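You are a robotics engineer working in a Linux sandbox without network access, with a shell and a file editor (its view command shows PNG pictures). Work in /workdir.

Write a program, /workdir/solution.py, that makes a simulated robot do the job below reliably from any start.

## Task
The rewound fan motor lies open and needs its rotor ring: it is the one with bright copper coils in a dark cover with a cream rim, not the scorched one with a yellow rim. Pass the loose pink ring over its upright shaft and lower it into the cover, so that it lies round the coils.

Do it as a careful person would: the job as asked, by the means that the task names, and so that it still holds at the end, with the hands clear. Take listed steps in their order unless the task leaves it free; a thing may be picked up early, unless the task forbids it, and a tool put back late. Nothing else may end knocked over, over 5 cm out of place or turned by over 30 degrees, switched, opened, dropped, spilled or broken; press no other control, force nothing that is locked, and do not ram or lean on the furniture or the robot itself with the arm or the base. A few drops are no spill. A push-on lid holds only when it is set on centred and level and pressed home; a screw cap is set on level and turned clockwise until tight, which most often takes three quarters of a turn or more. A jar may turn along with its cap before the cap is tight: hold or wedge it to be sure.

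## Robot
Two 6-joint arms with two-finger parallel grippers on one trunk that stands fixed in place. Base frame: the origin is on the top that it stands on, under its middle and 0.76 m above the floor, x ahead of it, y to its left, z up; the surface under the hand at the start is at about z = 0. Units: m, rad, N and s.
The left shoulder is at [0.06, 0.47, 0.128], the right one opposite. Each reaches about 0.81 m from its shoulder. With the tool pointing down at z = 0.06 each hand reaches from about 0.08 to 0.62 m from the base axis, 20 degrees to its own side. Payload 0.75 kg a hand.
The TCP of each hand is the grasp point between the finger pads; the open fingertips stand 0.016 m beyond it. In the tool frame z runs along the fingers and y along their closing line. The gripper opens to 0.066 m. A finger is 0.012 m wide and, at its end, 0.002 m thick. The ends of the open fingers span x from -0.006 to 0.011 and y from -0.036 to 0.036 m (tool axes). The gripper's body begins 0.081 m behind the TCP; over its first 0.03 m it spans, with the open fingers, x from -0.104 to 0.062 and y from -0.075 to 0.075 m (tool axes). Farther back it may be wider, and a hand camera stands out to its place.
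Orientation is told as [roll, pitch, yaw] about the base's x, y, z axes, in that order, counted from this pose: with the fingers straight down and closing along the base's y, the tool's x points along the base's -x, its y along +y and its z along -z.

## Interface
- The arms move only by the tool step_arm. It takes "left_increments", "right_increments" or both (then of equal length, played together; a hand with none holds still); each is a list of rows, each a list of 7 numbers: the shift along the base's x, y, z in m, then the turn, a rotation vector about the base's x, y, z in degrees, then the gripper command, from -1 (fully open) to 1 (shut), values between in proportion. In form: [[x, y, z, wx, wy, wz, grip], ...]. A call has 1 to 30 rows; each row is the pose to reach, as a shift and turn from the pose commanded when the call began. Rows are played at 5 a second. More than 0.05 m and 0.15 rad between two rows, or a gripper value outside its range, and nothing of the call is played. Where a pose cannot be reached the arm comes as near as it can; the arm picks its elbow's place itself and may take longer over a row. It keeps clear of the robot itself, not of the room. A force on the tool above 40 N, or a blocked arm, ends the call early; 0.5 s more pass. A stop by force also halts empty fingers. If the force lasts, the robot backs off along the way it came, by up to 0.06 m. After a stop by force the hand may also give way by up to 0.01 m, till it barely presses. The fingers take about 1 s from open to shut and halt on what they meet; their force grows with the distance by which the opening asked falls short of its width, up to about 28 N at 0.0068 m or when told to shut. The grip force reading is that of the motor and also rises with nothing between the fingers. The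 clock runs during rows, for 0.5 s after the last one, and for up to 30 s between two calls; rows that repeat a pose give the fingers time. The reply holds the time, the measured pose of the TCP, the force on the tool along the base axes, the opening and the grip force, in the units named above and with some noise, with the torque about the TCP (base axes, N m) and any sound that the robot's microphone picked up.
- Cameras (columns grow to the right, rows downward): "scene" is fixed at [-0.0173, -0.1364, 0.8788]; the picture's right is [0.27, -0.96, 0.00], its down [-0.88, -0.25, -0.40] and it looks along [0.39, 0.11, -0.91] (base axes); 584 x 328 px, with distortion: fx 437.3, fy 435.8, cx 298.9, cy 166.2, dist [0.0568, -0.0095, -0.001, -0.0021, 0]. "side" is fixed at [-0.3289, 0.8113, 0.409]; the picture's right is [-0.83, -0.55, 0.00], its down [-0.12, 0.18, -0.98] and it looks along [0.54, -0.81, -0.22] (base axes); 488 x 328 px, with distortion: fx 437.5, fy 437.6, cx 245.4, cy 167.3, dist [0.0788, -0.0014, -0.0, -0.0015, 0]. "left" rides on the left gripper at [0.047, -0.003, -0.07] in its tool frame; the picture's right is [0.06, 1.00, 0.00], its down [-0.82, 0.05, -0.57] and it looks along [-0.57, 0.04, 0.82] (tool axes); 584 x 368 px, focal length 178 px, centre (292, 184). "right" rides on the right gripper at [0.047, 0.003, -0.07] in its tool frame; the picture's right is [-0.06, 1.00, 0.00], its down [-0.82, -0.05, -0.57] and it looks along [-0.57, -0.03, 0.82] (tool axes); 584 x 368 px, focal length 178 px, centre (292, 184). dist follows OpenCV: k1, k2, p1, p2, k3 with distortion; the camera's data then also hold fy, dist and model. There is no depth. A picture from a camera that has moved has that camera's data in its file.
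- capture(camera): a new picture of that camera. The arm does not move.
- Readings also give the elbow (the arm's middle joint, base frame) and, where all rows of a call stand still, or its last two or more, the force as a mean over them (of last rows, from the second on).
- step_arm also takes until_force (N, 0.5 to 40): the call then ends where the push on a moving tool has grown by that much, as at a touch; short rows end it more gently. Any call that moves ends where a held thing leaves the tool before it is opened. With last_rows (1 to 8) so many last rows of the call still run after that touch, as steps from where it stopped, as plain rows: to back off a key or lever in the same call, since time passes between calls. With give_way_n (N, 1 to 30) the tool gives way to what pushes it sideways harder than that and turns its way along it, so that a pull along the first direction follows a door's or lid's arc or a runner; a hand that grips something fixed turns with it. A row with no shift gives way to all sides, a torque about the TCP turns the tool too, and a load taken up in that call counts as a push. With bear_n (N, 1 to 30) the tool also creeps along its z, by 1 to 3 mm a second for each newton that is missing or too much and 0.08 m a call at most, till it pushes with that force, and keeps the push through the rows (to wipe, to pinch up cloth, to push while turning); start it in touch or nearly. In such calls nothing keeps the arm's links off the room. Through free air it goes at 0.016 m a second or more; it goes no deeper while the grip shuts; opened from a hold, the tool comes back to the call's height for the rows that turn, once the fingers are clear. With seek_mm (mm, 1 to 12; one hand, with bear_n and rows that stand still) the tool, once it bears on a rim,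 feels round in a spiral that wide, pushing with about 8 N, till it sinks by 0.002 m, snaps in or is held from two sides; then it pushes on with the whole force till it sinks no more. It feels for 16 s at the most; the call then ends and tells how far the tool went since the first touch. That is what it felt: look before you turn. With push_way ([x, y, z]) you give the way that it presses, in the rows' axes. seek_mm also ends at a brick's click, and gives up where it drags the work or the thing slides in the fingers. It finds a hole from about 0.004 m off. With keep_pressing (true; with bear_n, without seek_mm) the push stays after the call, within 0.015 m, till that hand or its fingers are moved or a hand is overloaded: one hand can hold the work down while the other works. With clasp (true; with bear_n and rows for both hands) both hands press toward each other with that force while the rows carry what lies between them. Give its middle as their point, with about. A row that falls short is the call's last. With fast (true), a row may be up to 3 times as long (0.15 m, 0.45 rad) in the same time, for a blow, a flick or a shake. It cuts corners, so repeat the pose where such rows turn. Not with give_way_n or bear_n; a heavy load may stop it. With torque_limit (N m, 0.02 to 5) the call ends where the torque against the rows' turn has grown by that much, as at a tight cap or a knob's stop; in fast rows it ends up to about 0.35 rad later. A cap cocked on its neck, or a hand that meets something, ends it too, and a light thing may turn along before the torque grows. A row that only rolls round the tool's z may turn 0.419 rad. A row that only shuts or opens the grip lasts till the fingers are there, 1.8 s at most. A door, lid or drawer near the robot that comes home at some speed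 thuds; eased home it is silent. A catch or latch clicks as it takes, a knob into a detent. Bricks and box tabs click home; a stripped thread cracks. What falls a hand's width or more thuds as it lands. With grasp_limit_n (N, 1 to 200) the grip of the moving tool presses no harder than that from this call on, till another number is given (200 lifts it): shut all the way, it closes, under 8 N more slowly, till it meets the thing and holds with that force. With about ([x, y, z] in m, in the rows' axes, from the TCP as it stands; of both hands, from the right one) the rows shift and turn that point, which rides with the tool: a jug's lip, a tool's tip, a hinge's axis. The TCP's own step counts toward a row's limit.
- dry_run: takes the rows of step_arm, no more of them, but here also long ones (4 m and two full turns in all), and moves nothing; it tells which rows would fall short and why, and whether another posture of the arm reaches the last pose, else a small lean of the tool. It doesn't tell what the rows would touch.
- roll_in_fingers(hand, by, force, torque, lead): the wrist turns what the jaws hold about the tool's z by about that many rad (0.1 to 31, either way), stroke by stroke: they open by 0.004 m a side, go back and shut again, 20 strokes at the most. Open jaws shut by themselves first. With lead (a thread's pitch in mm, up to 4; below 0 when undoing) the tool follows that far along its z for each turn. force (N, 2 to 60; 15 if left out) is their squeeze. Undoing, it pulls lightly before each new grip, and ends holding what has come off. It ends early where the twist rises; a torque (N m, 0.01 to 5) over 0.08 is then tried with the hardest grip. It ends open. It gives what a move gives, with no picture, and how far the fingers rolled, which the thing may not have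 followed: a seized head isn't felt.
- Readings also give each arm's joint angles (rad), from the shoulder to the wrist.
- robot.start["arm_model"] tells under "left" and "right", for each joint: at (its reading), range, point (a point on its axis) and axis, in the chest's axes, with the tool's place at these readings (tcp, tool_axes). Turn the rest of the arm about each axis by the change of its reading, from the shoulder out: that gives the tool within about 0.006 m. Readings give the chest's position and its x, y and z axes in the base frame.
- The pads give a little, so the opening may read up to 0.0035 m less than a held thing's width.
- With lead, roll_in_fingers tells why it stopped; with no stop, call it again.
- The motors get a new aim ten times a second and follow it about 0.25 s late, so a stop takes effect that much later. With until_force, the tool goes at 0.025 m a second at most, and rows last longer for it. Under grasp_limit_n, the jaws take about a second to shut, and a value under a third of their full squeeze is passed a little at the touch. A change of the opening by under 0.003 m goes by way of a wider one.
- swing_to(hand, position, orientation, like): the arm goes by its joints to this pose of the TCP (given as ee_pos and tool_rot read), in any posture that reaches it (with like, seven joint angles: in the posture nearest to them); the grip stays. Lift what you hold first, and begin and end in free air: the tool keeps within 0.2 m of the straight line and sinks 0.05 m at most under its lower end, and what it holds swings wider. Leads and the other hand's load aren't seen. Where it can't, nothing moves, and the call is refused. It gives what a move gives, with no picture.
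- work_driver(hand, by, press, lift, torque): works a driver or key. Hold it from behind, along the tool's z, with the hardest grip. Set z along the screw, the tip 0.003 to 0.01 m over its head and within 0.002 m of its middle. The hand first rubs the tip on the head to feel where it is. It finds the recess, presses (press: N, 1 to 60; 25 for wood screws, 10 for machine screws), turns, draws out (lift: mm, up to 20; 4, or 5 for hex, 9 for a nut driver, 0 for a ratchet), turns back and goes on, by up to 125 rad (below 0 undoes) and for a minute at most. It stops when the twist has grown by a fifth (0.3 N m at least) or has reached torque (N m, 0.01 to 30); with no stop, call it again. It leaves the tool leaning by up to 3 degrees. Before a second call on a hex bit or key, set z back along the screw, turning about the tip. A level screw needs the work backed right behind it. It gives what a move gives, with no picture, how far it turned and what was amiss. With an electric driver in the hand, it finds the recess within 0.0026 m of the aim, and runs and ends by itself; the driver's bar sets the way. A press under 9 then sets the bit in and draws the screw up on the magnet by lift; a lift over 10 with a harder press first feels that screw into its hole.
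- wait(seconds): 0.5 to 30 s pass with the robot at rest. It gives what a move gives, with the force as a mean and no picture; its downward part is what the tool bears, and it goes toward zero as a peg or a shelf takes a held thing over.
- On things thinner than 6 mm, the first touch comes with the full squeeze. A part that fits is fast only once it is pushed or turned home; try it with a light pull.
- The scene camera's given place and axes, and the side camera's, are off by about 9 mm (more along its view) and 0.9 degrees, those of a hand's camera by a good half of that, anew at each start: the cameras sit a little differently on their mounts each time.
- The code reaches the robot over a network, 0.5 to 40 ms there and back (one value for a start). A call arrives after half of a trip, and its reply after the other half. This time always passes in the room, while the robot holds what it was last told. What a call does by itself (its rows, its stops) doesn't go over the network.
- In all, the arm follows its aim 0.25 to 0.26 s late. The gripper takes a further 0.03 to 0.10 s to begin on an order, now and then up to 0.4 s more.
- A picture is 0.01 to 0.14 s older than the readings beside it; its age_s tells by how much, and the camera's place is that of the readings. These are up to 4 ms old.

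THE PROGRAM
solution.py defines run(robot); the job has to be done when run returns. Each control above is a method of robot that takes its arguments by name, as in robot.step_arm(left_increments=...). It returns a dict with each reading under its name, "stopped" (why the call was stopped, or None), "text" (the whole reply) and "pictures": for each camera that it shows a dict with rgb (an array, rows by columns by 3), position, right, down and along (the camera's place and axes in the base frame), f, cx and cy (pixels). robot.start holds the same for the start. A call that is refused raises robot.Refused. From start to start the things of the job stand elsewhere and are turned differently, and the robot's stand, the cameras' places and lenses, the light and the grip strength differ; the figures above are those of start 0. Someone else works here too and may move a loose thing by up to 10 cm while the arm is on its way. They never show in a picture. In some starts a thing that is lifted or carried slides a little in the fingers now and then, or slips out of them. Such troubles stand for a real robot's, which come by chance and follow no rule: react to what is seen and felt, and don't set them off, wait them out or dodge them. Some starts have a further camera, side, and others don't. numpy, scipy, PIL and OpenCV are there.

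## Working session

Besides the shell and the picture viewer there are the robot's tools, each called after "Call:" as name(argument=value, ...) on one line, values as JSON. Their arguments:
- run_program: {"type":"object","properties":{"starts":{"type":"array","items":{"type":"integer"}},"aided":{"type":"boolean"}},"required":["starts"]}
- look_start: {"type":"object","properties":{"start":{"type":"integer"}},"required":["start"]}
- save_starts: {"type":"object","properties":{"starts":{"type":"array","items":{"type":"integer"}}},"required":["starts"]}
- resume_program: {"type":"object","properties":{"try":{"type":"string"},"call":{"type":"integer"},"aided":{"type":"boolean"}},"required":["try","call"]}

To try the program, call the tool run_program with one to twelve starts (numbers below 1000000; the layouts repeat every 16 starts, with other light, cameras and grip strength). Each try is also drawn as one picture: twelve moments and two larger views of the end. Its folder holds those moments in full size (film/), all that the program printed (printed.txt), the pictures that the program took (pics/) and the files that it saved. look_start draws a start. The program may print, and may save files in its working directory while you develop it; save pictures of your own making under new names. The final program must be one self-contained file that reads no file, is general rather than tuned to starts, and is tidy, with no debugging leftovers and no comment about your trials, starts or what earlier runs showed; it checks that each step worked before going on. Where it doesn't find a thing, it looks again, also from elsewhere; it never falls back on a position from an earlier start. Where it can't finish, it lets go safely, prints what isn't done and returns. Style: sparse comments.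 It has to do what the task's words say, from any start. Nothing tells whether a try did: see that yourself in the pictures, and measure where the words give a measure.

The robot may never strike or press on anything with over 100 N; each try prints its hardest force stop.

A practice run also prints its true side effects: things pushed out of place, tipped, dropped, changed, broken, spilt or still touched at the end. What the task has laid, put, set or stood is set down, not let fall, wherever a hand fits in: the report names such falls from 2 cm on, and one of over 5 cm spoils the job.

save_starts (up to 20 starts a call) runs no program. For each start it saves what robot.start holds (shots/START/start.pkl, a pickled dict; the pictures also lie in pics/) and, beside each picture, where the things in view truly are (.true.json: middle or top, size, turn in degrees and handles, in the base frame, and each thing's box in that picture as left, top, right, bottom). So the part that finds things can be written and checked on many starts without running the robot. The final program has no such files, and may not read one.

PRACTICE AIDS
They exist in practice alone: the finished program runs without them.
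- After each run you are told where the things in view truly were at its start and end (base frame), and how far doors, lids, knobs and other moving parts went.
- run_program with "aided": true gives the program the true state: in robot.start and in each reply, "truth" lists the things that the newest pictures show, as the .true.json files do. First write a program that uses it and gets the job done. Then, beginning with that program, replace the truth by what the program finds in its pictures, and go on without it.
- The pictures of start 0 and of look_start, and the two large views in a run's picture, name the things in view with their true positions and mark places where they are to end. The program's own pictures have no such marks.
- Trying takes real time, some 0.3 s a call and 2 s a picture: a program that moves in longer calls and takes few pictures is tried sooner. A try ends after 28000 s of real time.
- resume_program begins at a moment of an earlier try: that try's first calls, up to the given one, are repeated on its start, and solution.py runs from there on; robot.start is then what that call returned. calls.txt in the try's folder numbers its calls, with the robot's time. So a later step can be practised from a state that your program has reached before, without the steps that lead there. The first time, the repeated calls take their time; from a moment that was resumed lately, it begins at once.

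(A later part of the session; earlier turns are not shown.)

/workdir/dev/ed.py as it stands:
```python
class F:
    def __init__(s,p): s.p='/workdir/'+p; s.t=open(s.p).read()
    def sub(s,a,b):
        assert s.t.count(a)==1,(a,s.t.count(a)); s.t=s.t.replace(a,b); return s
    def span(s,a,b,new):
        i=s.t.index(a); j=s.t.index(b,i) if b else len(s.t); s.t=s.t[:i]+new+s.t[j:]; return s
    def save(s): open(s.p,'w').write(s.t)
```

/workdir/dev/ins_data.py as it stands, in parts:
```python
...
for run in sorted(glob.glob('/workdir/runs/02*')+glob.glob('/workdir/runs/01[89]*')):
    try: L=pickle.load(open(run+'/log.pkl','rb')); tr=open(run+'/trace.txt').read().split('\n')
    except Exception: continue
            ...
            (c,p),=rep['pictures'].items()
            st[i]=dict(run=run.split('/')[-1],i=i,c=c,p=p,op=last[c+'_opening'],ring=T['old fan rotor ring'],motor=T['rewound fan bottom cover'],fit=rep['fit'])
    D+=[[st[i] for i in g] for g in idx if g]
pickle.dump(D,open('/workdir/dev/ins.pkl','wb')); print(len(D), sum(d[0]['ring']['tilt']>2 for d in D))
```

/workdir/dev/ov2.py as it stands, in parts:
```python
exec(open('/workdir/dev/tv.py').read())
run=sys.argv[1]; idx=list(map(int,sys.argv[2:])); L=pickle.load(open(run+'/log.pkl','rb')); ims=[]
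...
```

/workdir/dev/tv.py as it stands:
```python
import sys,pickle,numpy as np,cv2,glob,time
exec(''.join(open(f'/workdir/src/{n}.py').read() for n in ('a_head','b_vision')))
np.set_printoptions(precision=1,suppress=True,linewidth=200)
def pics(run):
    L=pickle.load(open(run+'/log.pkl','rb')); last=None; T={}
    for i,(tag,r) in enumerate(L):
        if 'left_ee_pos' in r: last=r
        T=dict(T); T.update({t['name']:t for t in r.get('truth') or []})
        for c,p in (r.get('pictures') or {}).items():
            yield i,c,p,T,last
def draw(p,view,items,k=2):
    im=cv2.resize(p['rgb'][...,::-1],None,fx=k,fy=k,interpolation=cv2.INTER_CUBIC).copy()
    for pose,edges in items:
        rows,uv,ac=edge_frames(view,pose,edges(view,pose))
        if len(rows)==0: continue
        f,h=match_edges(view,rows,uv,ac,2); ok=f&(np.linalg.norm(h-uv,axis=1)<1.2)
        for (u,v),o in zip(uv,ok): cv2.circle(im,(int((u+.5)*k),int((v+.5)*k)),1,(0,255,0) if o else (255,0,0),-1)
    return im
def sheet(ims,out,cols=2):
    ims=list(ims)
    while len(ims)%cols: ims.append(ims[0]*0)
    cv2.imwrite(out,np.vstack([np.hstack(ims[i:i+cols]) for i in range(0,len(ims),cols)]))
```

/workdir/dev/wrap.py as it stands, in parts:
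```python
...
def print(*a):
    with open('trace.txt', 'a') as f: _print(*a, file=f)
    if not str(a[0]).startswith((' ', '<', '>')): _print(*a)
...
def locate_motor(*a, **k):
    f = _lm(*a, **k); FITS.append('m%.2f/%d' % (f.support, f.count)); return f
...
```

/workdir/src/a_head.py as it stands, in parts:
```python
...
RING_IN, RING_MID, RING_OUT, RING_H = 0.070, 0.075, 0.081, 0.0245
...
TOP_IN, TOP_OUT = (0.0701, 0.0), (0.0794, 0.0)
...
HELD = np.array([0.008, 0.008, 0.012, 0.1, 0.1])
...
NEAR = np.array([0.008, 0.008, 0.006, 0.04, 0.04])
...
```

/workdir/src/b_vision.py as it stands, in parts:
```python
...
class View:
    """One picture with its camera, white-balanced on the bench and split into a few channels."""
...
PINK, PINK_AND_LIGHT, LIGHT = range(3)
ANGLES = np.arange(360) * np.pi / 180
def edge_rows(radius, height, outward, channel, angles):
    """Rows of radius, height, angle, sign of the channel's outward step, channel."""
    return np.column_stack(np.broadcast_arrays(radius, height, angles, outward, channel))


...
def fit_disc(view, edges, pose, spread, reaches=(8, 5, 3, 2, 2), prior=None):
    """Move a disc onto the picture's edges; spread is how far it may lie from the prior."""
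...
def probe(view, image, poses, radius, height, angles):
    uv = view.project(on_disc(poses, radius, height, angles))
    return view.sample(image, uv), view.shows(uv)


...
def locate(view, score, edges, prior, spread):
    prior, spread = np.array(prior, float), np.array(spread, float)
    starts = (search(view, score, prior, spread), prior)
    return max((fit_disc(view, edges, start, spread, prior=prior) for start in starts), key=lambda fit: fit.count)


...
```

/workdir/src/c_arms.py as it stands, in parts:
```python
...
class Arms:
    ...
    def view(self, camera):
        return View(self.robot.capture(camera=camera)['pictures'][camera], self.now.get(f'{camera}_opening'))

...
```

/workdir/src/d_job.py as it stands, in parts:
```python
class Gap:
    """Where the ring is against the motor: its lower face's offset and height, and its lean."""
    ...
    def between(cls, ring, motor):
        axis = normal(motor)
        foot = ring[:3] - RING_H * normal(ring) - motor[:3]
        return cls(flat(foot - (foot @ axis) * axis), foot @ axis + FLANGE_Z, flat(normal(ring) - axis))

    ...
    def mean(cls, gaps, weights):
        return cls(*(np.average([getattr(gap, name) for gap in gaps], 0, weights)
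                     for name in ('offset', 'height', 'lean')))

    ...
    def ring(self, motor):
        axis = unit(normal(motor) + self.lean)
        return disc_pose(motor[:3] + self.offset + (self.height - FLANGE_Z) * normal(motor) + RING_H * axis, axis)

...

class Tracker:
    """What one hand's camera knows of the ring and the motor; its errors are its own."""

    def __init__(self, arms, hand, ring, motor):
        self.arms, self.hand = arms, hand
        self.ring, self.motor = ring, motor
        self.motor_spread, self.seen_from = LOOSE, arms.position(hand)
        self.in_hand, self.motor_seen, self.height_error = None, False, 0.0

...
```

```bash
cd /workdir; export OMP_NUM_THREADS=1; cat > dev/ins1.py <<'EOF'
exec(open('/workdir/dev/tv.py').read())
exec(open('/workdir/src/d_job.py').read().split('class Tracker')[0])
D=pickle.load(open('/workdir/dev/ins.pkl','rb'))
def face_edges(view,pose):
    return np.concatenate([edge_rows(*TOP_OUT,-1,PINK_AND_LIGHT,ANGLES),edge_rows(*TOP_IN,1,PINK_AND_LIGHT,ANGLES)])
def face_score(view,poses):
    a=ANGLES[::9]; im=view.channels[PINK_AND_LIGHT]
    f,seen=probe(view,im,poses,RING_MID,0.0,a)
    s=np.maximum(probe(view,im,poses,RING_OUT+0.001,0.0,a)[0],probe(view,im,poses,RING_IN-0.0025,0.0,a)[0])
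    return (seen*np.clip(f-s,-0.1,0.15)).mean(1)/0.15
for g in D:
    out=[]
    for d in g:
        v=View(d['p'],d['op']); m=d['fit'][1]
        pr=Gap(np.zeros(3),0.026,np.zeros(3)).ring(m)
        r=locate(v,face_score,face_edges,pr,np.array([0.008,0.008,0.008,0.08,0.08]))
        mf=locate_motor(v,m,NEAR,r.pose); gp=Gap.between(r.pose,mf.pose)
        out.append('[%4.1f %4.1f %4.1f l%4.1f,%4.1f] %4.1f r%.2f/%3d m%.2f/%3d'%(*gp.offset[:2]*1e3,gp.height*1e3,*np.degrees(gp.lean[:2]),(gp.height+gp.slant)*1e3,r.support,r.count,mf.support,mf.count))
    r,m=d['ring'],d['motor']
    print(d['run'].replace('_start','_').ljust(6),'T%3d%3d%3d t%2d'%(*np.round((np.array(r['centre'])-[*m['centre'][:2],0.01225])*1e3),r['tilt']),' | '.join(out))
EOF
python dev/ins1.py
```

```text
020_0  T  1  0 20 t 0 [ 2.9  2.8 26.9 l 1.5,-0.4] 28.9 r0.37/113 m0.89/ 88 | [ 0.8 -0.4 18.5 l 3.9,-2.9] 24.9 r0.44/135 m0.80/ 99
020_10 T  1  2 20 t 0 [ 0.9  2.1 17.2 l 4.2, 3.5] 24.3 r0.42/131 m0.85/111 | [ 0.1  1.2 22.2 l-1.0,-1.3] 24.4 r0.42/130 m0.77/ 75
020_11 T  1 -1 20 t 0 [ 1.6  2.5 27.1 l 2.1,-0.7] 30.0 r0.39/ 86 m0.91/116 | [ 1.5 -3.2 25.5 l 0.4, 1.6] 27.7 r0.43/118 m0.86/114
020_12 T  0 -1 20 t 0 [ 1.9  2.2 26.2 l 1.4,-0.6] 28.2 r0.37/114 m0.81/ 76 | [ 0.5 -1.7 21.2 l 4.0,-0.1] 26.3 r0.40/124 m0.78/ 97
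020_3  T -1  0 20 t 0 [-1.4  0.9 21.8 l-0.8, 1.6] 24.2 r0.41/118 m0.90/120 | [-1.2 -1.7 23.5 l 0.4,-0.1] 24.0 r0.37/114 m0.74/ 92
020_4  T  1  2 20 t 0 [ 0.5  2.8 22.3 l-0.8, 1.0] 23.9 r0.52/154 m0.88/114 | [-0.5  0.6 22.1 l-1.9,-0.8] 24.8 r0.47/142 m0.81/ 83
020_7  T  1 -1 20 t 0 [ 1.6 -0.9 22.9 l-1.8,-0.5] 25.3 r0.34/102 m0.87/ 80 | [ 2.5 -0.9 22.2 l-0.2,-1.5] 24.2 r0.38/116 m0.83/ 93
020_9  T -1  1 20 t 0 [ 1.3 -0.9 21.6 l 1.1,-0.4] 23.1 r0.40/112 m0.88/102 | [-0.6  0.2 19.8 l 4.3,-1.1] 25.6 r0.39/118 m0.91/112
021_2  T  1  0 20 t 0 [ 0.7  1.8 25.0 l-0.9, 1.8] 27.6 r0.45/136 m0.87/ 94 | [ 1.1 -2.7 25.2 l 0.2, 1.7] 27.4 r0.43/132 m0.82/102
021_3  T -1  0 20 t 0 [-1.3  0.7 21.8 l-0.6, 1.8] 24.3 r0.45/123 m0.96/134 | [-1.0 -2.2 24.2 l 0.4, 0.6] 25.2 r0.36/110 m0.80/ 99
021_4  T -1  0 20 t 0 [-0.6  0.1 22.1 l-1.2, 1.2] 24.3 r0.50/146 m0.88/116 | [-1.3 -1.0 20.5 l-1.2,-1.5] 23.0 r0.47/148 m0.86/108
021_7  T -1  0 20 t 0 [ 0.2 -2.7 20.2 l-1.0, 1.2] 22.2 r0.36/108 m0.78/ 73 | [ 1.3 -1.6 24.2 l 2.5, 0.2] 27.4 r0.36/109 m0.86/105
022_2  T  1  0 20 t 0 [ 0.4  2.2 25.0 l-0.8, 1.7] 27.5 r0.50/155 m0.96/106 | [ 0.7 -2.1 24.9 l 0.6, 1.4] 26.9 r0.40/120 m0.84/106
022_3  T  0  1 20 t 0 [ 0.4  2.3 22.1 l-0.5, 1.5] 24.2 r0.48/133 m0.91/124 | [ 0.6 -1.3 26.7 l-0.0, 2.4] 29.8 r0.38/118 m0.75/ 86
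022_4  T -1 -1 20 t 0 [-0.4  0.6 22.5 l-0.9, 0.9] 24.2 r0.49/151 m0.95/122 | [-6.4 -19.5 26.0 l 2.3,-5.6] 33.9 r0.43/133 m0.71/ 72
022_7  T  2  0 27 t 6 [ 1.3 -1.8 24.2 l-2.0, 0.0] 26.9 r0.35/111 m0.77/ 53 | [ 2.8 -0.8 25.4 l-0.9,-1.8] 28.1 r0.37/117 m0.77/ 72
022_7  T  2  0 27 t 6 [ 2.4  0.5 33.7 l 0.3, 3.6] 38.4 r0.32/ 99 m0.76/ 47 | [ 2.8 -0.7 26.2 l-1.3,-1.6] 28.9 r0.39/120 m0.86/ 81
022_7  T  0 -2 20 t 0 [-1.6 -1.0 23.8 l-3.0,-0.4] 27.8 r0.34/105 m0.86/ 70 | [ 2.0 -2.5 23.8 l 2.1, 0.3] 26.5 r0.36/110 m0.88/106
023_12 T  1  0 27 t 6 [ 2.9  2.5 30.2 l-2.2,-0.7] 33.2 r0.40/121 m0.92/ 86 | [ 2.4 -1.7 32.5 l-4.0, 0.2] 37.8 r0.40/121 m0.83/ 76
023_12 T  1  0 27 t 6 [ 2.6  0.8 25.0 l-1.1, 4.1] 30.5 r0.36/108 m0.86/ 77 | [ 0.8  1.3 23.0 l-4.4,-5.1] 31.8 r0.45/146 m0.87/ 72
023_12 T  1  0 27 t 6 [ 2.8  2.8 30.7 l-2.4,-1.0] 34.0 r0.36/106 m0.83/ 79 | [ 2.5 -2.3 32.1 l-3.0,-0.0] 36.0 r0.42/119 m0.82/ 80
023_12 T  1  0 27 t 6 [ 2.8  3.3 31.5 l-2.6,-1.4] 35.3 r0.35/102 m0.91/ 88 | [ 2.8 -2.2 30.3 l-2.1,-0.9] 33.3 r0.37/103 m0.82/ 79
023_12 T  1  0 27 t 6 [ 2.9  3.2 31.4 l-2.5,-1.4] 35.2 r0.36/109 m0.83/ 79 | [ 2.7 -2.1 30.5 l-2.1,-0.8] 33.4 r0.40/113 m0.82/ 77
023_12 T  1  0 27 t 6 [ 4.0  1.9 30.6 l-3.1,-0.9] 34.8 r0.36/ 99 m0.93/ 70 | [ 2.8  0.8 25.3 l-1.2,-2.9] 29.4 r0.40/114 m0.83/ 57
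023_12 T  1  1 27 t 6 [ 3.1  2.6 31.3 l-2.4,-1.6] 35.0 r0.37/112 m0.88/ 84 | [ 2.7 -1.8 30.4 l-3.8,-0.5] 35.4 r0.37/115 m0.87/ 74
023_12 T  1  0 27 t 6 [ 2.6  0.8 25.2 l-0.7, 4.2] 30.8 r0.36/106 m0.82/ 73 | [ 2.2  0.4 25.6 l-2.1,-2.3] 29.7 r0.33/105 m0.88/ 71
023_2  T  8  1 40 t 3 [ 3.9  0.8 37.9 l 5.3, 2.5] 45.6 r0.34/102 m0.89/ 93 | [ 5.2  1.5 36.4 l 4.2,-1.9] 42.5 r0.43/131 m0.88/110
023_2  T  8  1 40 t 3 [ 6.0 -4.1 34.4 l 4.6, 3.2] 41.7 r0.32/101 m0.85/107 | [ 5.8  2.2 31.2 l 7.2,-1.9] 41.0 r0.29/ 92 m0.86/102
023_2  T  0  0 20 t 0 [ 2.5  2.0 31.4 l-4.2, 0.4] 36.9 r0.38/113 m0.81/ 70 | [ 0.0 -0.4 20.0 l 4.1,-0.8] 25.4 r0.40/119 m0.84/102
023_3  T -4 11 44 t 6 [-4.2 12.2 43.3 l 0.8, 4.3] 49.0 r0.34/105 m0.92/ 46 | [-4.0  9.6 37.7 l-3.3, 4.9] 45.4 r0.34/102 m0.81/ 93
023_3  T -4 11 44 t 6 [ 0.2  4.3 33.9 l 2.0,-2.7] 38.3 r0.32/ 99 m0.94/ 59 | [-4.7  4.6 16.7 l 3.8,10.8] 31.6 r0.27/ 74 m0.56/117
023_3  T -1  0 20 t 0 [-0.7  1.8 22.4 l-0.2, 1.4] 24.3 r0.47/140 m0.93/115 | [-0.6 -0.6 26.2 l 1.0,-3.8] 31.4 r0.40/111 m0.80/ 52
023_9  T-36 11 45 t10 [-27.2  3.7 30.4 l-1.1, 5.1] 37.3 r0.31/ 93 m0.68/ 75 | [-6.4 -15.6 36.7 l-0.1,-1.9] 39.1 r0.39/112 m0.00/  0
023_9  T-36 11 45 t10 [-23.1  4.8 17.3 l 3.6,-4.3] 24.6 r0.26/ 75 m0.52/ 84 | [11.4 -3.5 17.7 l 1.6, 7.7] 28.0 r0.33/ 74 m0.55/152
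023_9  T  1 -1 27 t 6 [ 3.0  1.4 28.1 l-1.1,-0.1] 29.6 r0.33/ 99 m0.86/ 73 | [ 0.2 -1.7 26.1 l-3.2, 1.6] 30.7 r0.48/127 m0.86/132
023_9  T  1 -1 27 t 6 [-0.8 -0.1 27.6 l 0.2, 3.1] 31.6 r0.36/100 m0.81/ 50 | [ 1.6 -0.8 22.3 l 0.8, 0.3] 23.4 r0.39/118 m0.75/ 93
```

```bash
cd /workdir; export OMP_NUM_THREADS=1; cat > dev/ins2.py <<'EOF'
exec(open('/workdir/dev/ins1.py').read().split('for g in D')[0])
ims=[]
for k,j in ((0,0),(0,1),(15,0),(15,1)):
    d=D[k][j]; v=View(d['p'],d['op']); m=d['fit'][1]
    pr=Gap(np.zeros(3),0.026,np.zeros(3)).ring(m)
    r=locate(v,face_score,face_edges,pr,np.array([0.008,0.008,0.008,0.08,0.08]))
    mf=locate_motor(v,m,NEAR,r.pose)
    ims.append(draw(d['p'],v,[(r.pose,face_edges),(mf.pose,partial(motor_edges,ring=r.pose))],3)[:540,(450 if j==0 else 650):][:,:700])
sheet(ims,'/workdir/dev/m.png',2)
EOF
python dev/ins2.py
```

```text
(no output)
```

View /workdir/dev/m.png

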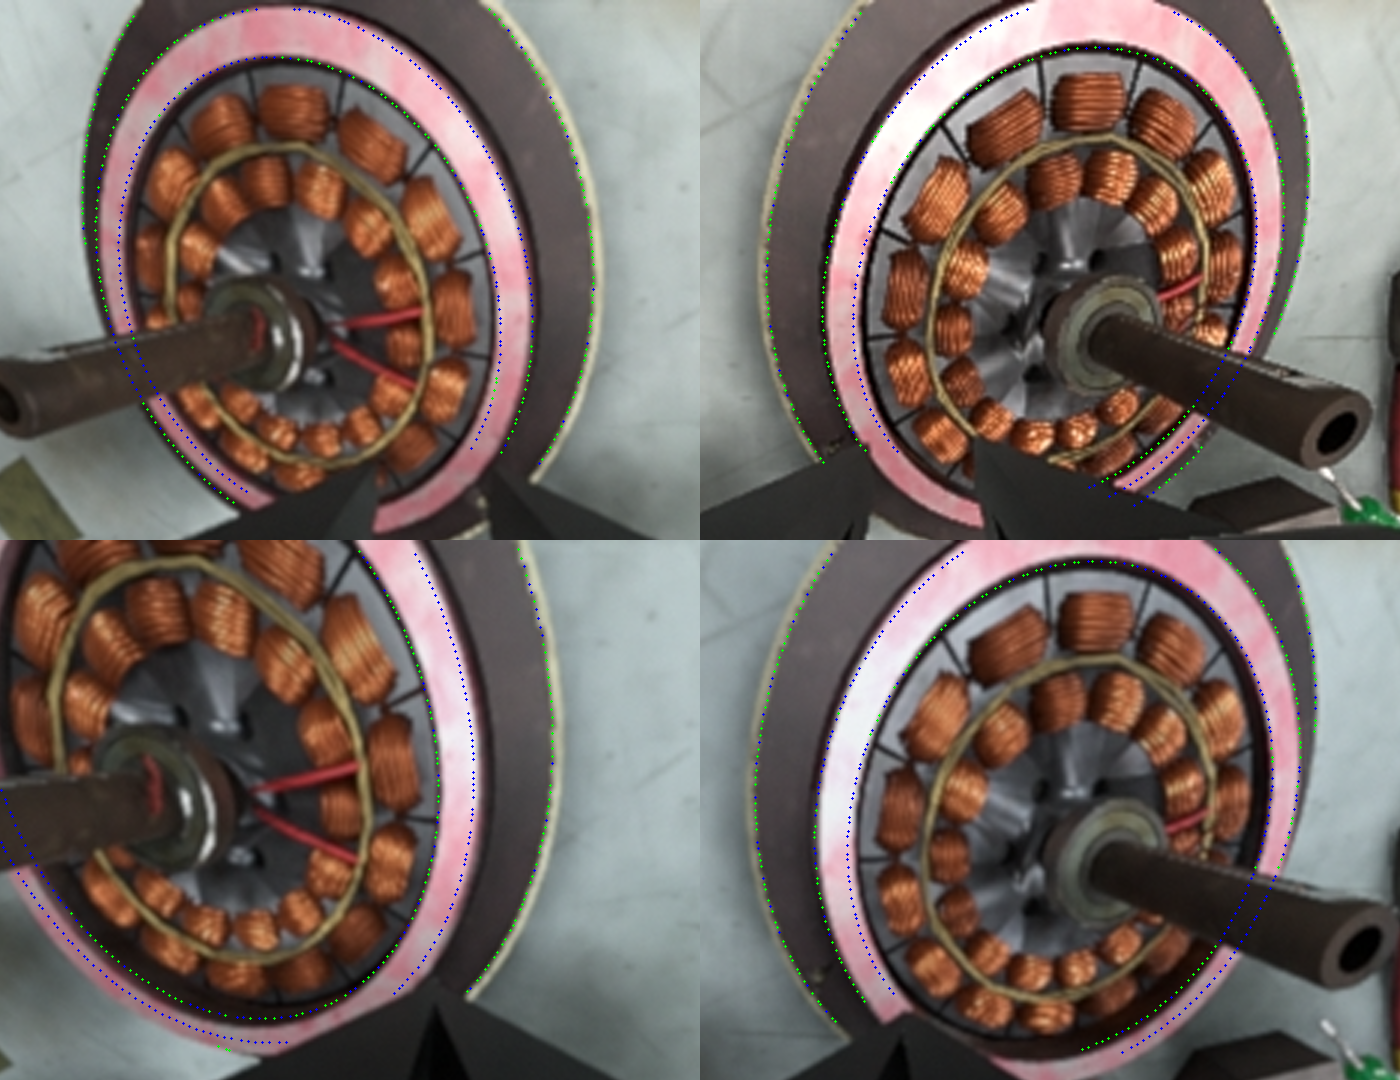

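```bash
cd /workdir; export OMP_NUM_THREADS=1; cat > dev/ins3.py <<'EOF'
exec(open('/workdir/dev/ins1.py').read().split('for g in D')[0])
S=[(View(d['p'],d['op']),d) for g in D[:16:2] for d in g]
for ch in (LIGHT,PINK_AND_LIGHT):
  for ri,ro in ((0.0697,0.0805),(0.069,0.081),(0.0685,0.0815),(0.068,0.082)):
    fe=lambda v,p: np.concatenate([edge_rows(ro,0.0,-1,ch,ANGLES),edge_rows(ri,0.0,1,ch,ANGLES)])
    res=[]
    for v,d in S:
        m=d['fit'][1]; pr=Gap(np.zeros(3),0.022,np.zeros(3)).ring(m)
        r=fit_disc(v,fe,pr,np.array([0.008,0.008,0.008,0.08,0.08])); gp=Gap.between(r.pose,m)
        res.append((r.support,gp.height*1e3,gp.slant*1e3,gp.distance*1e3))
    res=np.array(res); print(ch,ri,ro,np.round(res.mean(0),2).tolist(),np.round(res.std(0),2).tolist())
EOF
python dev/ins3.py
```

```text
2 0.0697 0.0805 [0.72, 19.51, 1.16, 1.42] [0.08, 0.99, 0.43, 0.67]
2 0.069 0.081 [0.52, 19.11, 2.11, 1.54] [0.05, 1.88, 1.14, 0.82]
2 0.0685 0.0815 [0.43, 19.66, 2.35, 1.47] [0.05, 1.72, 1.55, 0.82]
2 0.068 0.082 [0.38, 18.74, 3.29, 1.84] [0.05, 2.97, 2.07, 1.04]
1 0.0697 0.0805 [0.49, 20.38, 1.64, 1.34] [0.07, 2.1, 0.84, 0.63]
1 0.069 0.081 [0.63, 19.79, 1.68, 1.35] [0.09, 1.43, 0.33, 0.46]
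1 0.0685 0.0815 [0.61, 18.09, 2.39, 1.76] [0.06, 1.63, 0.6, 0.72]
1 0.068 0.082 [0.54, 17.32, 3.2, 1.99] [0.06, 1.85, 0.66, 1.08]
```

```bash
cd /workdir; export OMP_NUM_THREADS=1; sed -i 's/for ch in (LIGHT,PINK_AND_LIGHT)/for ch in (LIGHT,)/; s/for ri,ro in (.*):$/for ri,ro in ((0.0697,0.08),(0.07,0.0803),(0.07,0.08),(0.0703,0.08),(0.0695,0.0798)):/' dev/ins3.py; python dev/ins3.py
python - <<'EOF'
import sys; sys.path.insert(0,'/workdir/dev')
from ed import F
F('dev/ins1.py').span("def face_edges","for g in D",'''def face_edges(view,pose):
    return np.concatenate([edge_rows(0.0802,0.0,-1,LIGHT,ANGLES),edge_rows(0.0698,0.0,1,LIGHT,ANGLES)])
def face_score(view,poses):
    a=ANGLES[::9]; im=view.channels[PINK_AND_LIGHT]
    f,seen=probe(view,im,poses,RING_MID,0.0,a)
    s=np.maximum(probe(view,im,poses,RING_OUT+0.003,0.0,a)[0],probe(view,im,poses,RING_IN-0.003,0.0,a)[0])
    return (seen*np.clip(f-s,-0.1,0.25)).mean(1)/0.25
''').save()
EOF
python dev/ins1.py
```

```text
2 0.0697 0.08 [0.76, 20.54, 0.72, 1.13] [0.09, 0.54, 0.34, 0.72]
2 0.07 0.0803 [0.77, 19.92, 0.73, 1.31] [0.09, 0.55, 0.5, 0.7]
2 0.07 0.08 [0.77, 20.6, 0.54, 1.22] [0.1, 0.59, 0.41, 0.72]
2 0.0703 0.08 [0.73, 20.77, 0.58, 1.41] [0.1, 0.9, 0.5, 0.77]
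2 0.0695 0.0798 [0.76, 21.02, 0.78, 1.12] [0.09, 0.61, 0.41, 0.9]
020_0  T  1  0 20 t 0 [ 1.5 -0.4 20.2 l 0.1, 0.7] 21.1 r0.80/236 m0.93/114 | [ 1.1  0.1 19.8 l-0.4,-0.1] 20.3 r0.83/248 m0.80/ 99
020_10 T  1  2 20 t 0 [ 1.4  2.6 21.0 l 0.1,-0.5] 21.7 r0.74/227 m0.90/107 | [ 1.2  2.5 19.3 l-0.0,-0.7] 20.3 r0.73/230 m0.82/117
020_11 T  1 -1 20 t 0 [ 1.2 -1.0 20.1 l-0.4, 0.6] 21.0 r0.82/182 m0.89/116 | [ 1.4  0.2 19.2 l-0.2,-0.3] 19.8 r0.81/223 m0.87/117
020_12 T  0 -1 20 t 0 [ 1.1 -0.2 21.0 l-0.1, 0.3] 21.4 r0.70/215 m0.80/ 98 | [ 0.8 -0.2 19.8 l-0.4,-0.0] 20.3 r0.80/241 m0.78/ 97
020_3  T -1  0 20 t 0 [-0.7 -0.4 20.0 l-0.1, 0.3] 20.4 r0.79/222 m0.88/118 | [-0.8  0.2 20.1 l-0.1,-0.1] 20.3 r0.78/238 m0.74/ 92
020_4  T  1  2 20 t 0 [ 1.2  1.0 19.6 l-0.5, 0.3] 20.3 r0.77/226 m0.88/114 | [ 0.4  2.3 18.8 l-0.8,-0.8] 20.3 r0.78/241 m0.85/105
020_7  T  1 -1 20 t 0 [ 1.7 -0.1 21.2 l 0.1,-0.1] 21.4 r0.67/199 m0.88/105 | [ 1.2 -0.1 20.7 l-0.4, 0.3] 21.4 r0.77/233 m0.80/ 97
020_9  T -1  1 20 t 0 [-0.3  0.7 21.2 l 0.2,-0.6] 22.0 r0.76/210 m0.88/102 | [-1.0  0.7 20.3 l-0.2, 0.2] 20.7 r0.82/245 m0.91/112
021_2  T  1  0 20 t 0 [ 1.3 -0.1 20.9 l 0.1, 0.4] 21.4 r0.81/242 m0.88/112 | [ 0.8  0.6 19.1 l-0.5,-0.4] 20.0 r0.79/242 m0.81/100
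021_3  T -1  0 20 t 0 [-0.6 -0.6 19.9 l-0.1, 0.4] 20.4 r0.79/215 m0.96/134 | [-0.8  0.1 20.1 l-0.4,-0.0] 20.6 r0.75/229 m0.80/ 99
021_4  T -1  0 20 t 0 [ 0.1 -0.9 20.2 l-0.4, 0.1] 20.6 r0.80/229 m0.88/116 | [-0.2  0.1 19.1 l-0.6,-0.4] 20.0 r0.81/251 m0.90/113
021_7  T -1  0 20 t 0 [-0.4 -0.1 21.7 l 0.3,-0.3] 22.2 r0.67/202 m0.84/103 | [-0.8 -0.3 20.9 l-0.1, 0.5] 21.6 r0.80/243 m0.86/105
022_2  T  1  0 20 t 0 [ 0.9  0.3 21.0 l-0.0, 0.2] 21.2 r0.80/242 m0.94/117 | [ 0.2  0.7 20.0 l-0.4, 0.0] 20.5 r0.82/245 m0.84/106
022_3  T  0  1 20 t 0 [ 1.0  0.8 20.2 l-0.3, 0.1] 20.7 r0.78/213 m0.92/124 | [ 0.5  1.5 19.9 l-0.7,-0.3] 20.9 r0.75/235 m0.79/ 99
022_4  T -1 -1 20 t 0 [-0.2 -0.5 21.0 l 0.2,-0.4] 21.6 r0.76/234 m0.95/122 | [-3.2 -13.7 24.9 l-0.6,-3.6] 29.7 r0.80/245 m0.64/ 54
022_7  T  2  0 27 t 6 [ 2.9 -0.5 28.3 l-5.7, 0.7] 35.8 r0.63/196 m0.90/ 56 | [ 2.6 -0.4 27.5 l-5.7, 1.2] 35.1 r0.78/243 m0.86/ 85
022_7  T  2  0 27 t 6 [ 2.2 -0.8 34.6 l-6.3, 2.8] 43.6 r0.63/195 m0.76/ 47 | [ 2.6 -0.5 27.5 l-5.9, 1.0] 35.3 r0.78/240 m0.81/ 82
022_7  T  0 -2 20 t 0 [ 0.1 -1.2 21.7 l 0.4,-0.3] 22.3 r0.74/229 m0.85/104 | [-0.0 -1.3 20.7 l-0.3, 0.3] 21.2 r0.80/243 m0.85/103
023_12 T  1  0 27 t 6 [ 2.5 -0.2 26.8 l-5.9,-0.6] 34.5 r0.68/208 m0.92/ 91 | [ 2.3  0.9 27.6 l-6.6,-1.3] 36.4 r0.77/236 m0.77/ 74
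023_12 T  1  0 27 t 6 [ 2.9  1.1 29.4 l-5.3,-2.2] 36.9 r0.73/211 m0.87/ 85 | [ 2.6  1.3 25.8 l-5.6,-2.2] 33.7 r0.77/243 m0.86/ 74
023_12 T  1  0 27 t 6 [ 2.5 -0.3 26.7 l-5.9,-0.6] 34.5 r0.65/193 m0.88/ 87 | [ 2.4  0.7 26.7 l-5.6,-1.6] 34.4 r0.83/233 m0.82/ 83
023_12 T  1  0 27 t 6 [ 2.4 -0.5 26.2 l-5.7,-0.5] 33.7 r0.66/192 m0.91/ 92 | [ 2.4  0.9 25.1 l-4.7,-2.2] 32.0 r0.82/230 m0.86/ 87
023_12 T  1  0 27 t 6 [ 2.5 -0.3 26.5 l-5.6,-0.6] 33.9 r0.63/189 m0.84/ 83 | [ 2.5  0.9 25.6 l-5.0,-2.2] 32.8 r0.82/234 m0.78/ 76
023_12 T  1  0 27 t 6 [ 2.8  1.2 29.6 l-5.5,-2.1] 37.3 r0.70/193 m0.89/ 73 | [ 2.2  0.6 27.5 l-5.7,-1.0] 35.1 r0.79/223 m0.86/ 65
023_12 T  1  1 27 t 6 [ 2.6  0.0 26.7 l-5.5,-0.6] 33.9 r0.70/213 m0.86/ 87 | [ 2.5  1.3 25.1 l-5.3,-2.3] 32.8 r0.71/219 m0.84/ 76
023_12 T  1  0 27 t 6 [ 2.6  0.6 28.5 l-5.3,-1.9] 35.9 r0.73/211 m0.82/ 81 | [ 2.5  1.3 25.7 l-5.6,-2.0] 33.5 r0.73/223 m0.88/ 75
023_2  T  8  1 40 t 3 [ 6.5  2.8 41.8 l 3.3,-2.5] 47.3 r0.42/123 m0.88/109 | [ 6.8  2.4 37.8 l 3.2, 0.3] 42.0 r0.62/186 m0.87/117
023_2  T  8  1 40 t 3 [ 6.8  0.3 38.3 l 2.3,-0.7] 41.4 r0.39/117 m0.87/ 97 | [ 6.5  1.7 36.5 l 3.7, 2.8] 42.6 r0.62/187 m0.85/100
023_2  T  0  0 20 t 0 [ 1.7 -0.3 25.0 l-5.6, 2.1] 32.7 r0.80/239 m0.70/ 64 | [-0.4  0.2 20.5 l-0.3, 0.5] 21.2 r0.80/239 m0.85/104
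023_3  T -4 11 44 t 6 [-2.6 10.6 41.9 l-1.2, 4.8] 48.5 r0.66/202 m0.91/ 69 | [-3.9 11.4 42.0 l-2.7, 5.8] 50.4 r0.66/198 m0.80/ 98
023_3  T -4 11 44 t 6 [-2.3 10.1 36.9 l-3.1, 2.7] 42.2 r0.58/166 m0.94/ 59 | [-3.9 10.8 45.5 l-4.3, 4.2] 53.4 r0.63/173 m0.78/ 91
023_3  T -1  0 20 t 0 [-0.9  0.4 20.6 l 0.2,-0.2] 21.0 r0.77/228 m0.93/115 | [-0.6 -0.0 18.8 l 0.4,-1.1] 20.4 r0.78/219 m0.66/ 77
023_9  T-36 11 45 t10 [-22.9  3.8 34.8 l 3.5, 0.9] 39.6 r0.26/ 76 m0.68/ 67 | [-5.6 -14.9 38.4 l-0.2, 0.2] 38.8 r0.39/114 m0.00/  0
023_9  T-36 11 45 t10 [-17.1  2.1 34.5 l 4.1, 5.7] 43.6 r0.22/ 63 m0.65/ 52 | [12.0 -3.9 17.4 l 1.6, 7.5] 27.5 r0.37/ 83 m0.56/154
023_9  T  1 -1 27 t 6 [ 0.5 -0.8 26.0 l 0.3, 3.0] 29.9 r0.56/170 m0.96/ 67 | [ 1.6 -0.7 24.8 l-2.9, 3.6] 30.8 r0.83/213 m0.86/136
023_9  T  1 -1 27 t 6 [ 1.6 -1.6 26.9 l-3.7, 2.1] 32.5 r0.59/165 m0.88/ 58 | [ 1.3 -1.1 26.0 l-3.0, 4.4] 33.0 r0.82/241 m0.88/ 96
```

```bash
cd /workdir; export OMP_NUM_THREADS=1; sed -i 's/0\.0802,0\.0,-1/0.080,0.0,-1/; s/0\.0698,0\.0,1/0.070,0.0,1/' dev/ins1.py; cat > dev/ins4.py <<'EOF'
exec(open('/workdir/dev/ins1.py').read().split('for g in D')[0])
for run in sorted(glob.glob('/workdir/runs/02[0-3]*')):
    tr=open(run+'/trace.txt').read().split('\n'); idx=[]; cur=[]
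    for l in tr:
        if l.startswith('> lower'): cur=[]
        elif l.startswith('< lower'): idx=cur[-3:]
        elif l.startswith('  #'): cur.append(int(l.split()[0][1:]))
    L=pickle.load(open(run+'/log.pkl','rb')); seen={}
    for i,c,p,T,last in pics(run):
        if i in idx: seen[c]=(i,p,T,last)
    out=[]
    for c,(i,p,T,last) in sorted(seen.items()):
        v=View(p,last[c+'_opening']); r0,m=L[i][1]['fit'][:2]; r,mm=T['old fan rotor ring'],T['rewound fan bottom cover']
        f=locate(v,face_score,face_edges,r0,HELD); g0=Gap.between(r0,m); g1=Gap.between(f.pose,m)
        s=lambda g:'[%4.1f %4.1f %4.1f l%2.0f,%2.0f]'%(*g.offset[:2]*1e3,g.height*1e3,*np.degrees(g.lean[:2]))
        out.append('%s %s %.2f'%(s(g0),s(g1),f.support))
    if out: print(run.split('/')[-1].replace('_start','_').ljust(6),'T%3d%3d%3d t%d'%(*np.round((np.array(r['centre'])-[*mm['centre'][:2],0.01225])*1e3),r['tilt']),' | '.join(out))
EOF
python dev/ins4.py
```

```text
020_0  T  1  0 33 t1 [-0.5 -0.4 34.4 l 1,-0] [ 1.5  6.3 41.2 l-1,-3] 0.36 | [ 2.5 -3.2 35.3 l-3, 4] [ 1.0  1.3 28.4 l-0, 2] 0.43
020_10 T  1  1 33 t1 [ 0.9  2.1 33.5 l 0, 0] [ 3.2  7.9 39.1 l-1,-2] 0.52 | [-0.0 -0.4 35.2 l-1, 1] [-0.6  2.7 31.3 l-1,-0] 0.62
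020_11 T -1  0 31 t0 [-3.7 -0.4 33.7 l 0,-0] [-1.0  5.4 37.8 l-2,-4] 0.40 | [-0.9 -0.5 32.2 l-0, 1] [-0.7  3.7 28.1 l 0,-2] 0.61
020_12 T  1  0 37 t2 [ 2.5  0.3 41.6 l-1, 1] [ 1.6  3.8 51.3 l-3, 2] 0.43 | [ 1.0  0.3 37.9 l-1,-1] [ 0.6  1.7 37.0 l-1,-2] 0.64
020_3  T  0  0 34 t0 [ 0.5 -1.3 35.8 l-0, 0] [ 4.0  4.9 40.8 l-3,-4] 0.49 | [-0.2 -0.6 34.1 l-1, 1] [-0.3  2.4 30.4 l-1,-1] 0.52
020_4  T  1  1 34 t0 [ 1.3  1.3 34.9 l-0,-0] [ 2.5  7.3 41.3 l-2,-3] 0.43 | [ 3.5 -1.0 36.6 l-5, 3] [-0.2  3.4 32.9 l-1,-0] 0.63
020_7  T  0  0 33 t1 [ 0.1  1.7 33.8 l-0,-1] [ 2.0  9.1 38.8 l-2,-6] 0.37 | [-1.5 -0.8 32.0 l 0,-1] [-1.9  1.0 30.5 l-0,-1] 0.62
020_9  T  0  0 32 t0 [ 0.6  0.9 33.4 l 0,-0] [ 1.9  6.5 38.6 l-1,-3] 0.43 | [-0.8  0.4 32.0 l 0, 0] [-1.4  3.0 29.4 l-0,-1] 0.62
021_2  T  0  0 31 t0 [-1.2  1.8 33.8 l-0,-1] [-0.0  7.7 37.2 l-2,-5] 0.37 | [-0.9  0.6 31.6 l-0, 1] [-1.4  4.5 27.6 l 1,-1] 0.63
021_3  T  0  0 31 t0 [ 0.3 -0.6 32.3 l 0,-0] [ 2.3  4.4 37.7 l-1,-2] 0.45 | [-0.5 -1.0 32.6 l-1, 1] [-0.2  2.2 29.0 l-1,-1] 0.50
021_4  T -1 -1 36 t2 [-1.2 -0.4 37.9 l 0, 1] [-0.5  6.2 44.3 l-2,-2] 0.43 | [-0.8  0.7 38.4 l 0,-1] [ 3.8  2.6 35.2 l-5, 1] 0.34
021_7  T -1 -1 32 t1 [ 0.2  0.2 31.5 l 0,-0] [ 2.0  7.8 36.7 l-2,-6] 0.37 | [-1.6 -2.0 33.4 l-1, 0] [-1.8  1.3 30.0 l-0,-1] 0.65
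022_2  T  0  0 34 t0 [ 0.1  1.8 36.1 l 0,-1] [ 0.6  0.6 32.5 l-1,-1] 0.38 | [ 3.8 -3.2 38.2 l-5, 3] [ 5.6 -10.4 48.0 l-8, 5] 0.40
022_3  T  0  0 34 t0 [ 0.5  0.3 34.9 l 0,-1] [ 4.7  8.7 41.7 l-3,-5] 0.45 | [-0.3 -0.4 35.1 l-1, 1] [ 3.5  1.2 32.9 l-6, 1] 0.41
023_12 T  2  0 35 t5 [ 3.2 -1.7 34.3 l-4,-0] [ 1.9  0.9 34.5 l-3,-3] 0.73
023_2  T  1  0 44 t1 [-0.7  0.3 57.3 l-7, 3] [ 5.4  4.3 46.4 l-9,-6] 0.42 | [ 1.2 -0.5 44.7 l-1,-1] [ 1.5  3.5 41.2 l-0,-2] 0.58
023_3  T  1  1 34 t7 [ 2.7  0.7 35.3 l-4, 5] [ 5.4  4.3 36.8 l-6, 2] 0.54 | [ 3.3 -2.6 42.5 l-8, 6] [ 1.6  2.3 37.4 l-5, 1] 0.64
023_9  T  0 -2 37 t2 [ 1.7 -1.3 38.4 l 0, 1] [ 3.4  2.9 43.2 l-1,-1] 0.45 | [-0.1 -0.5 42.8 l-0,-1] [-1.9  5.4 36.1 l 1,-3] 0.40
```

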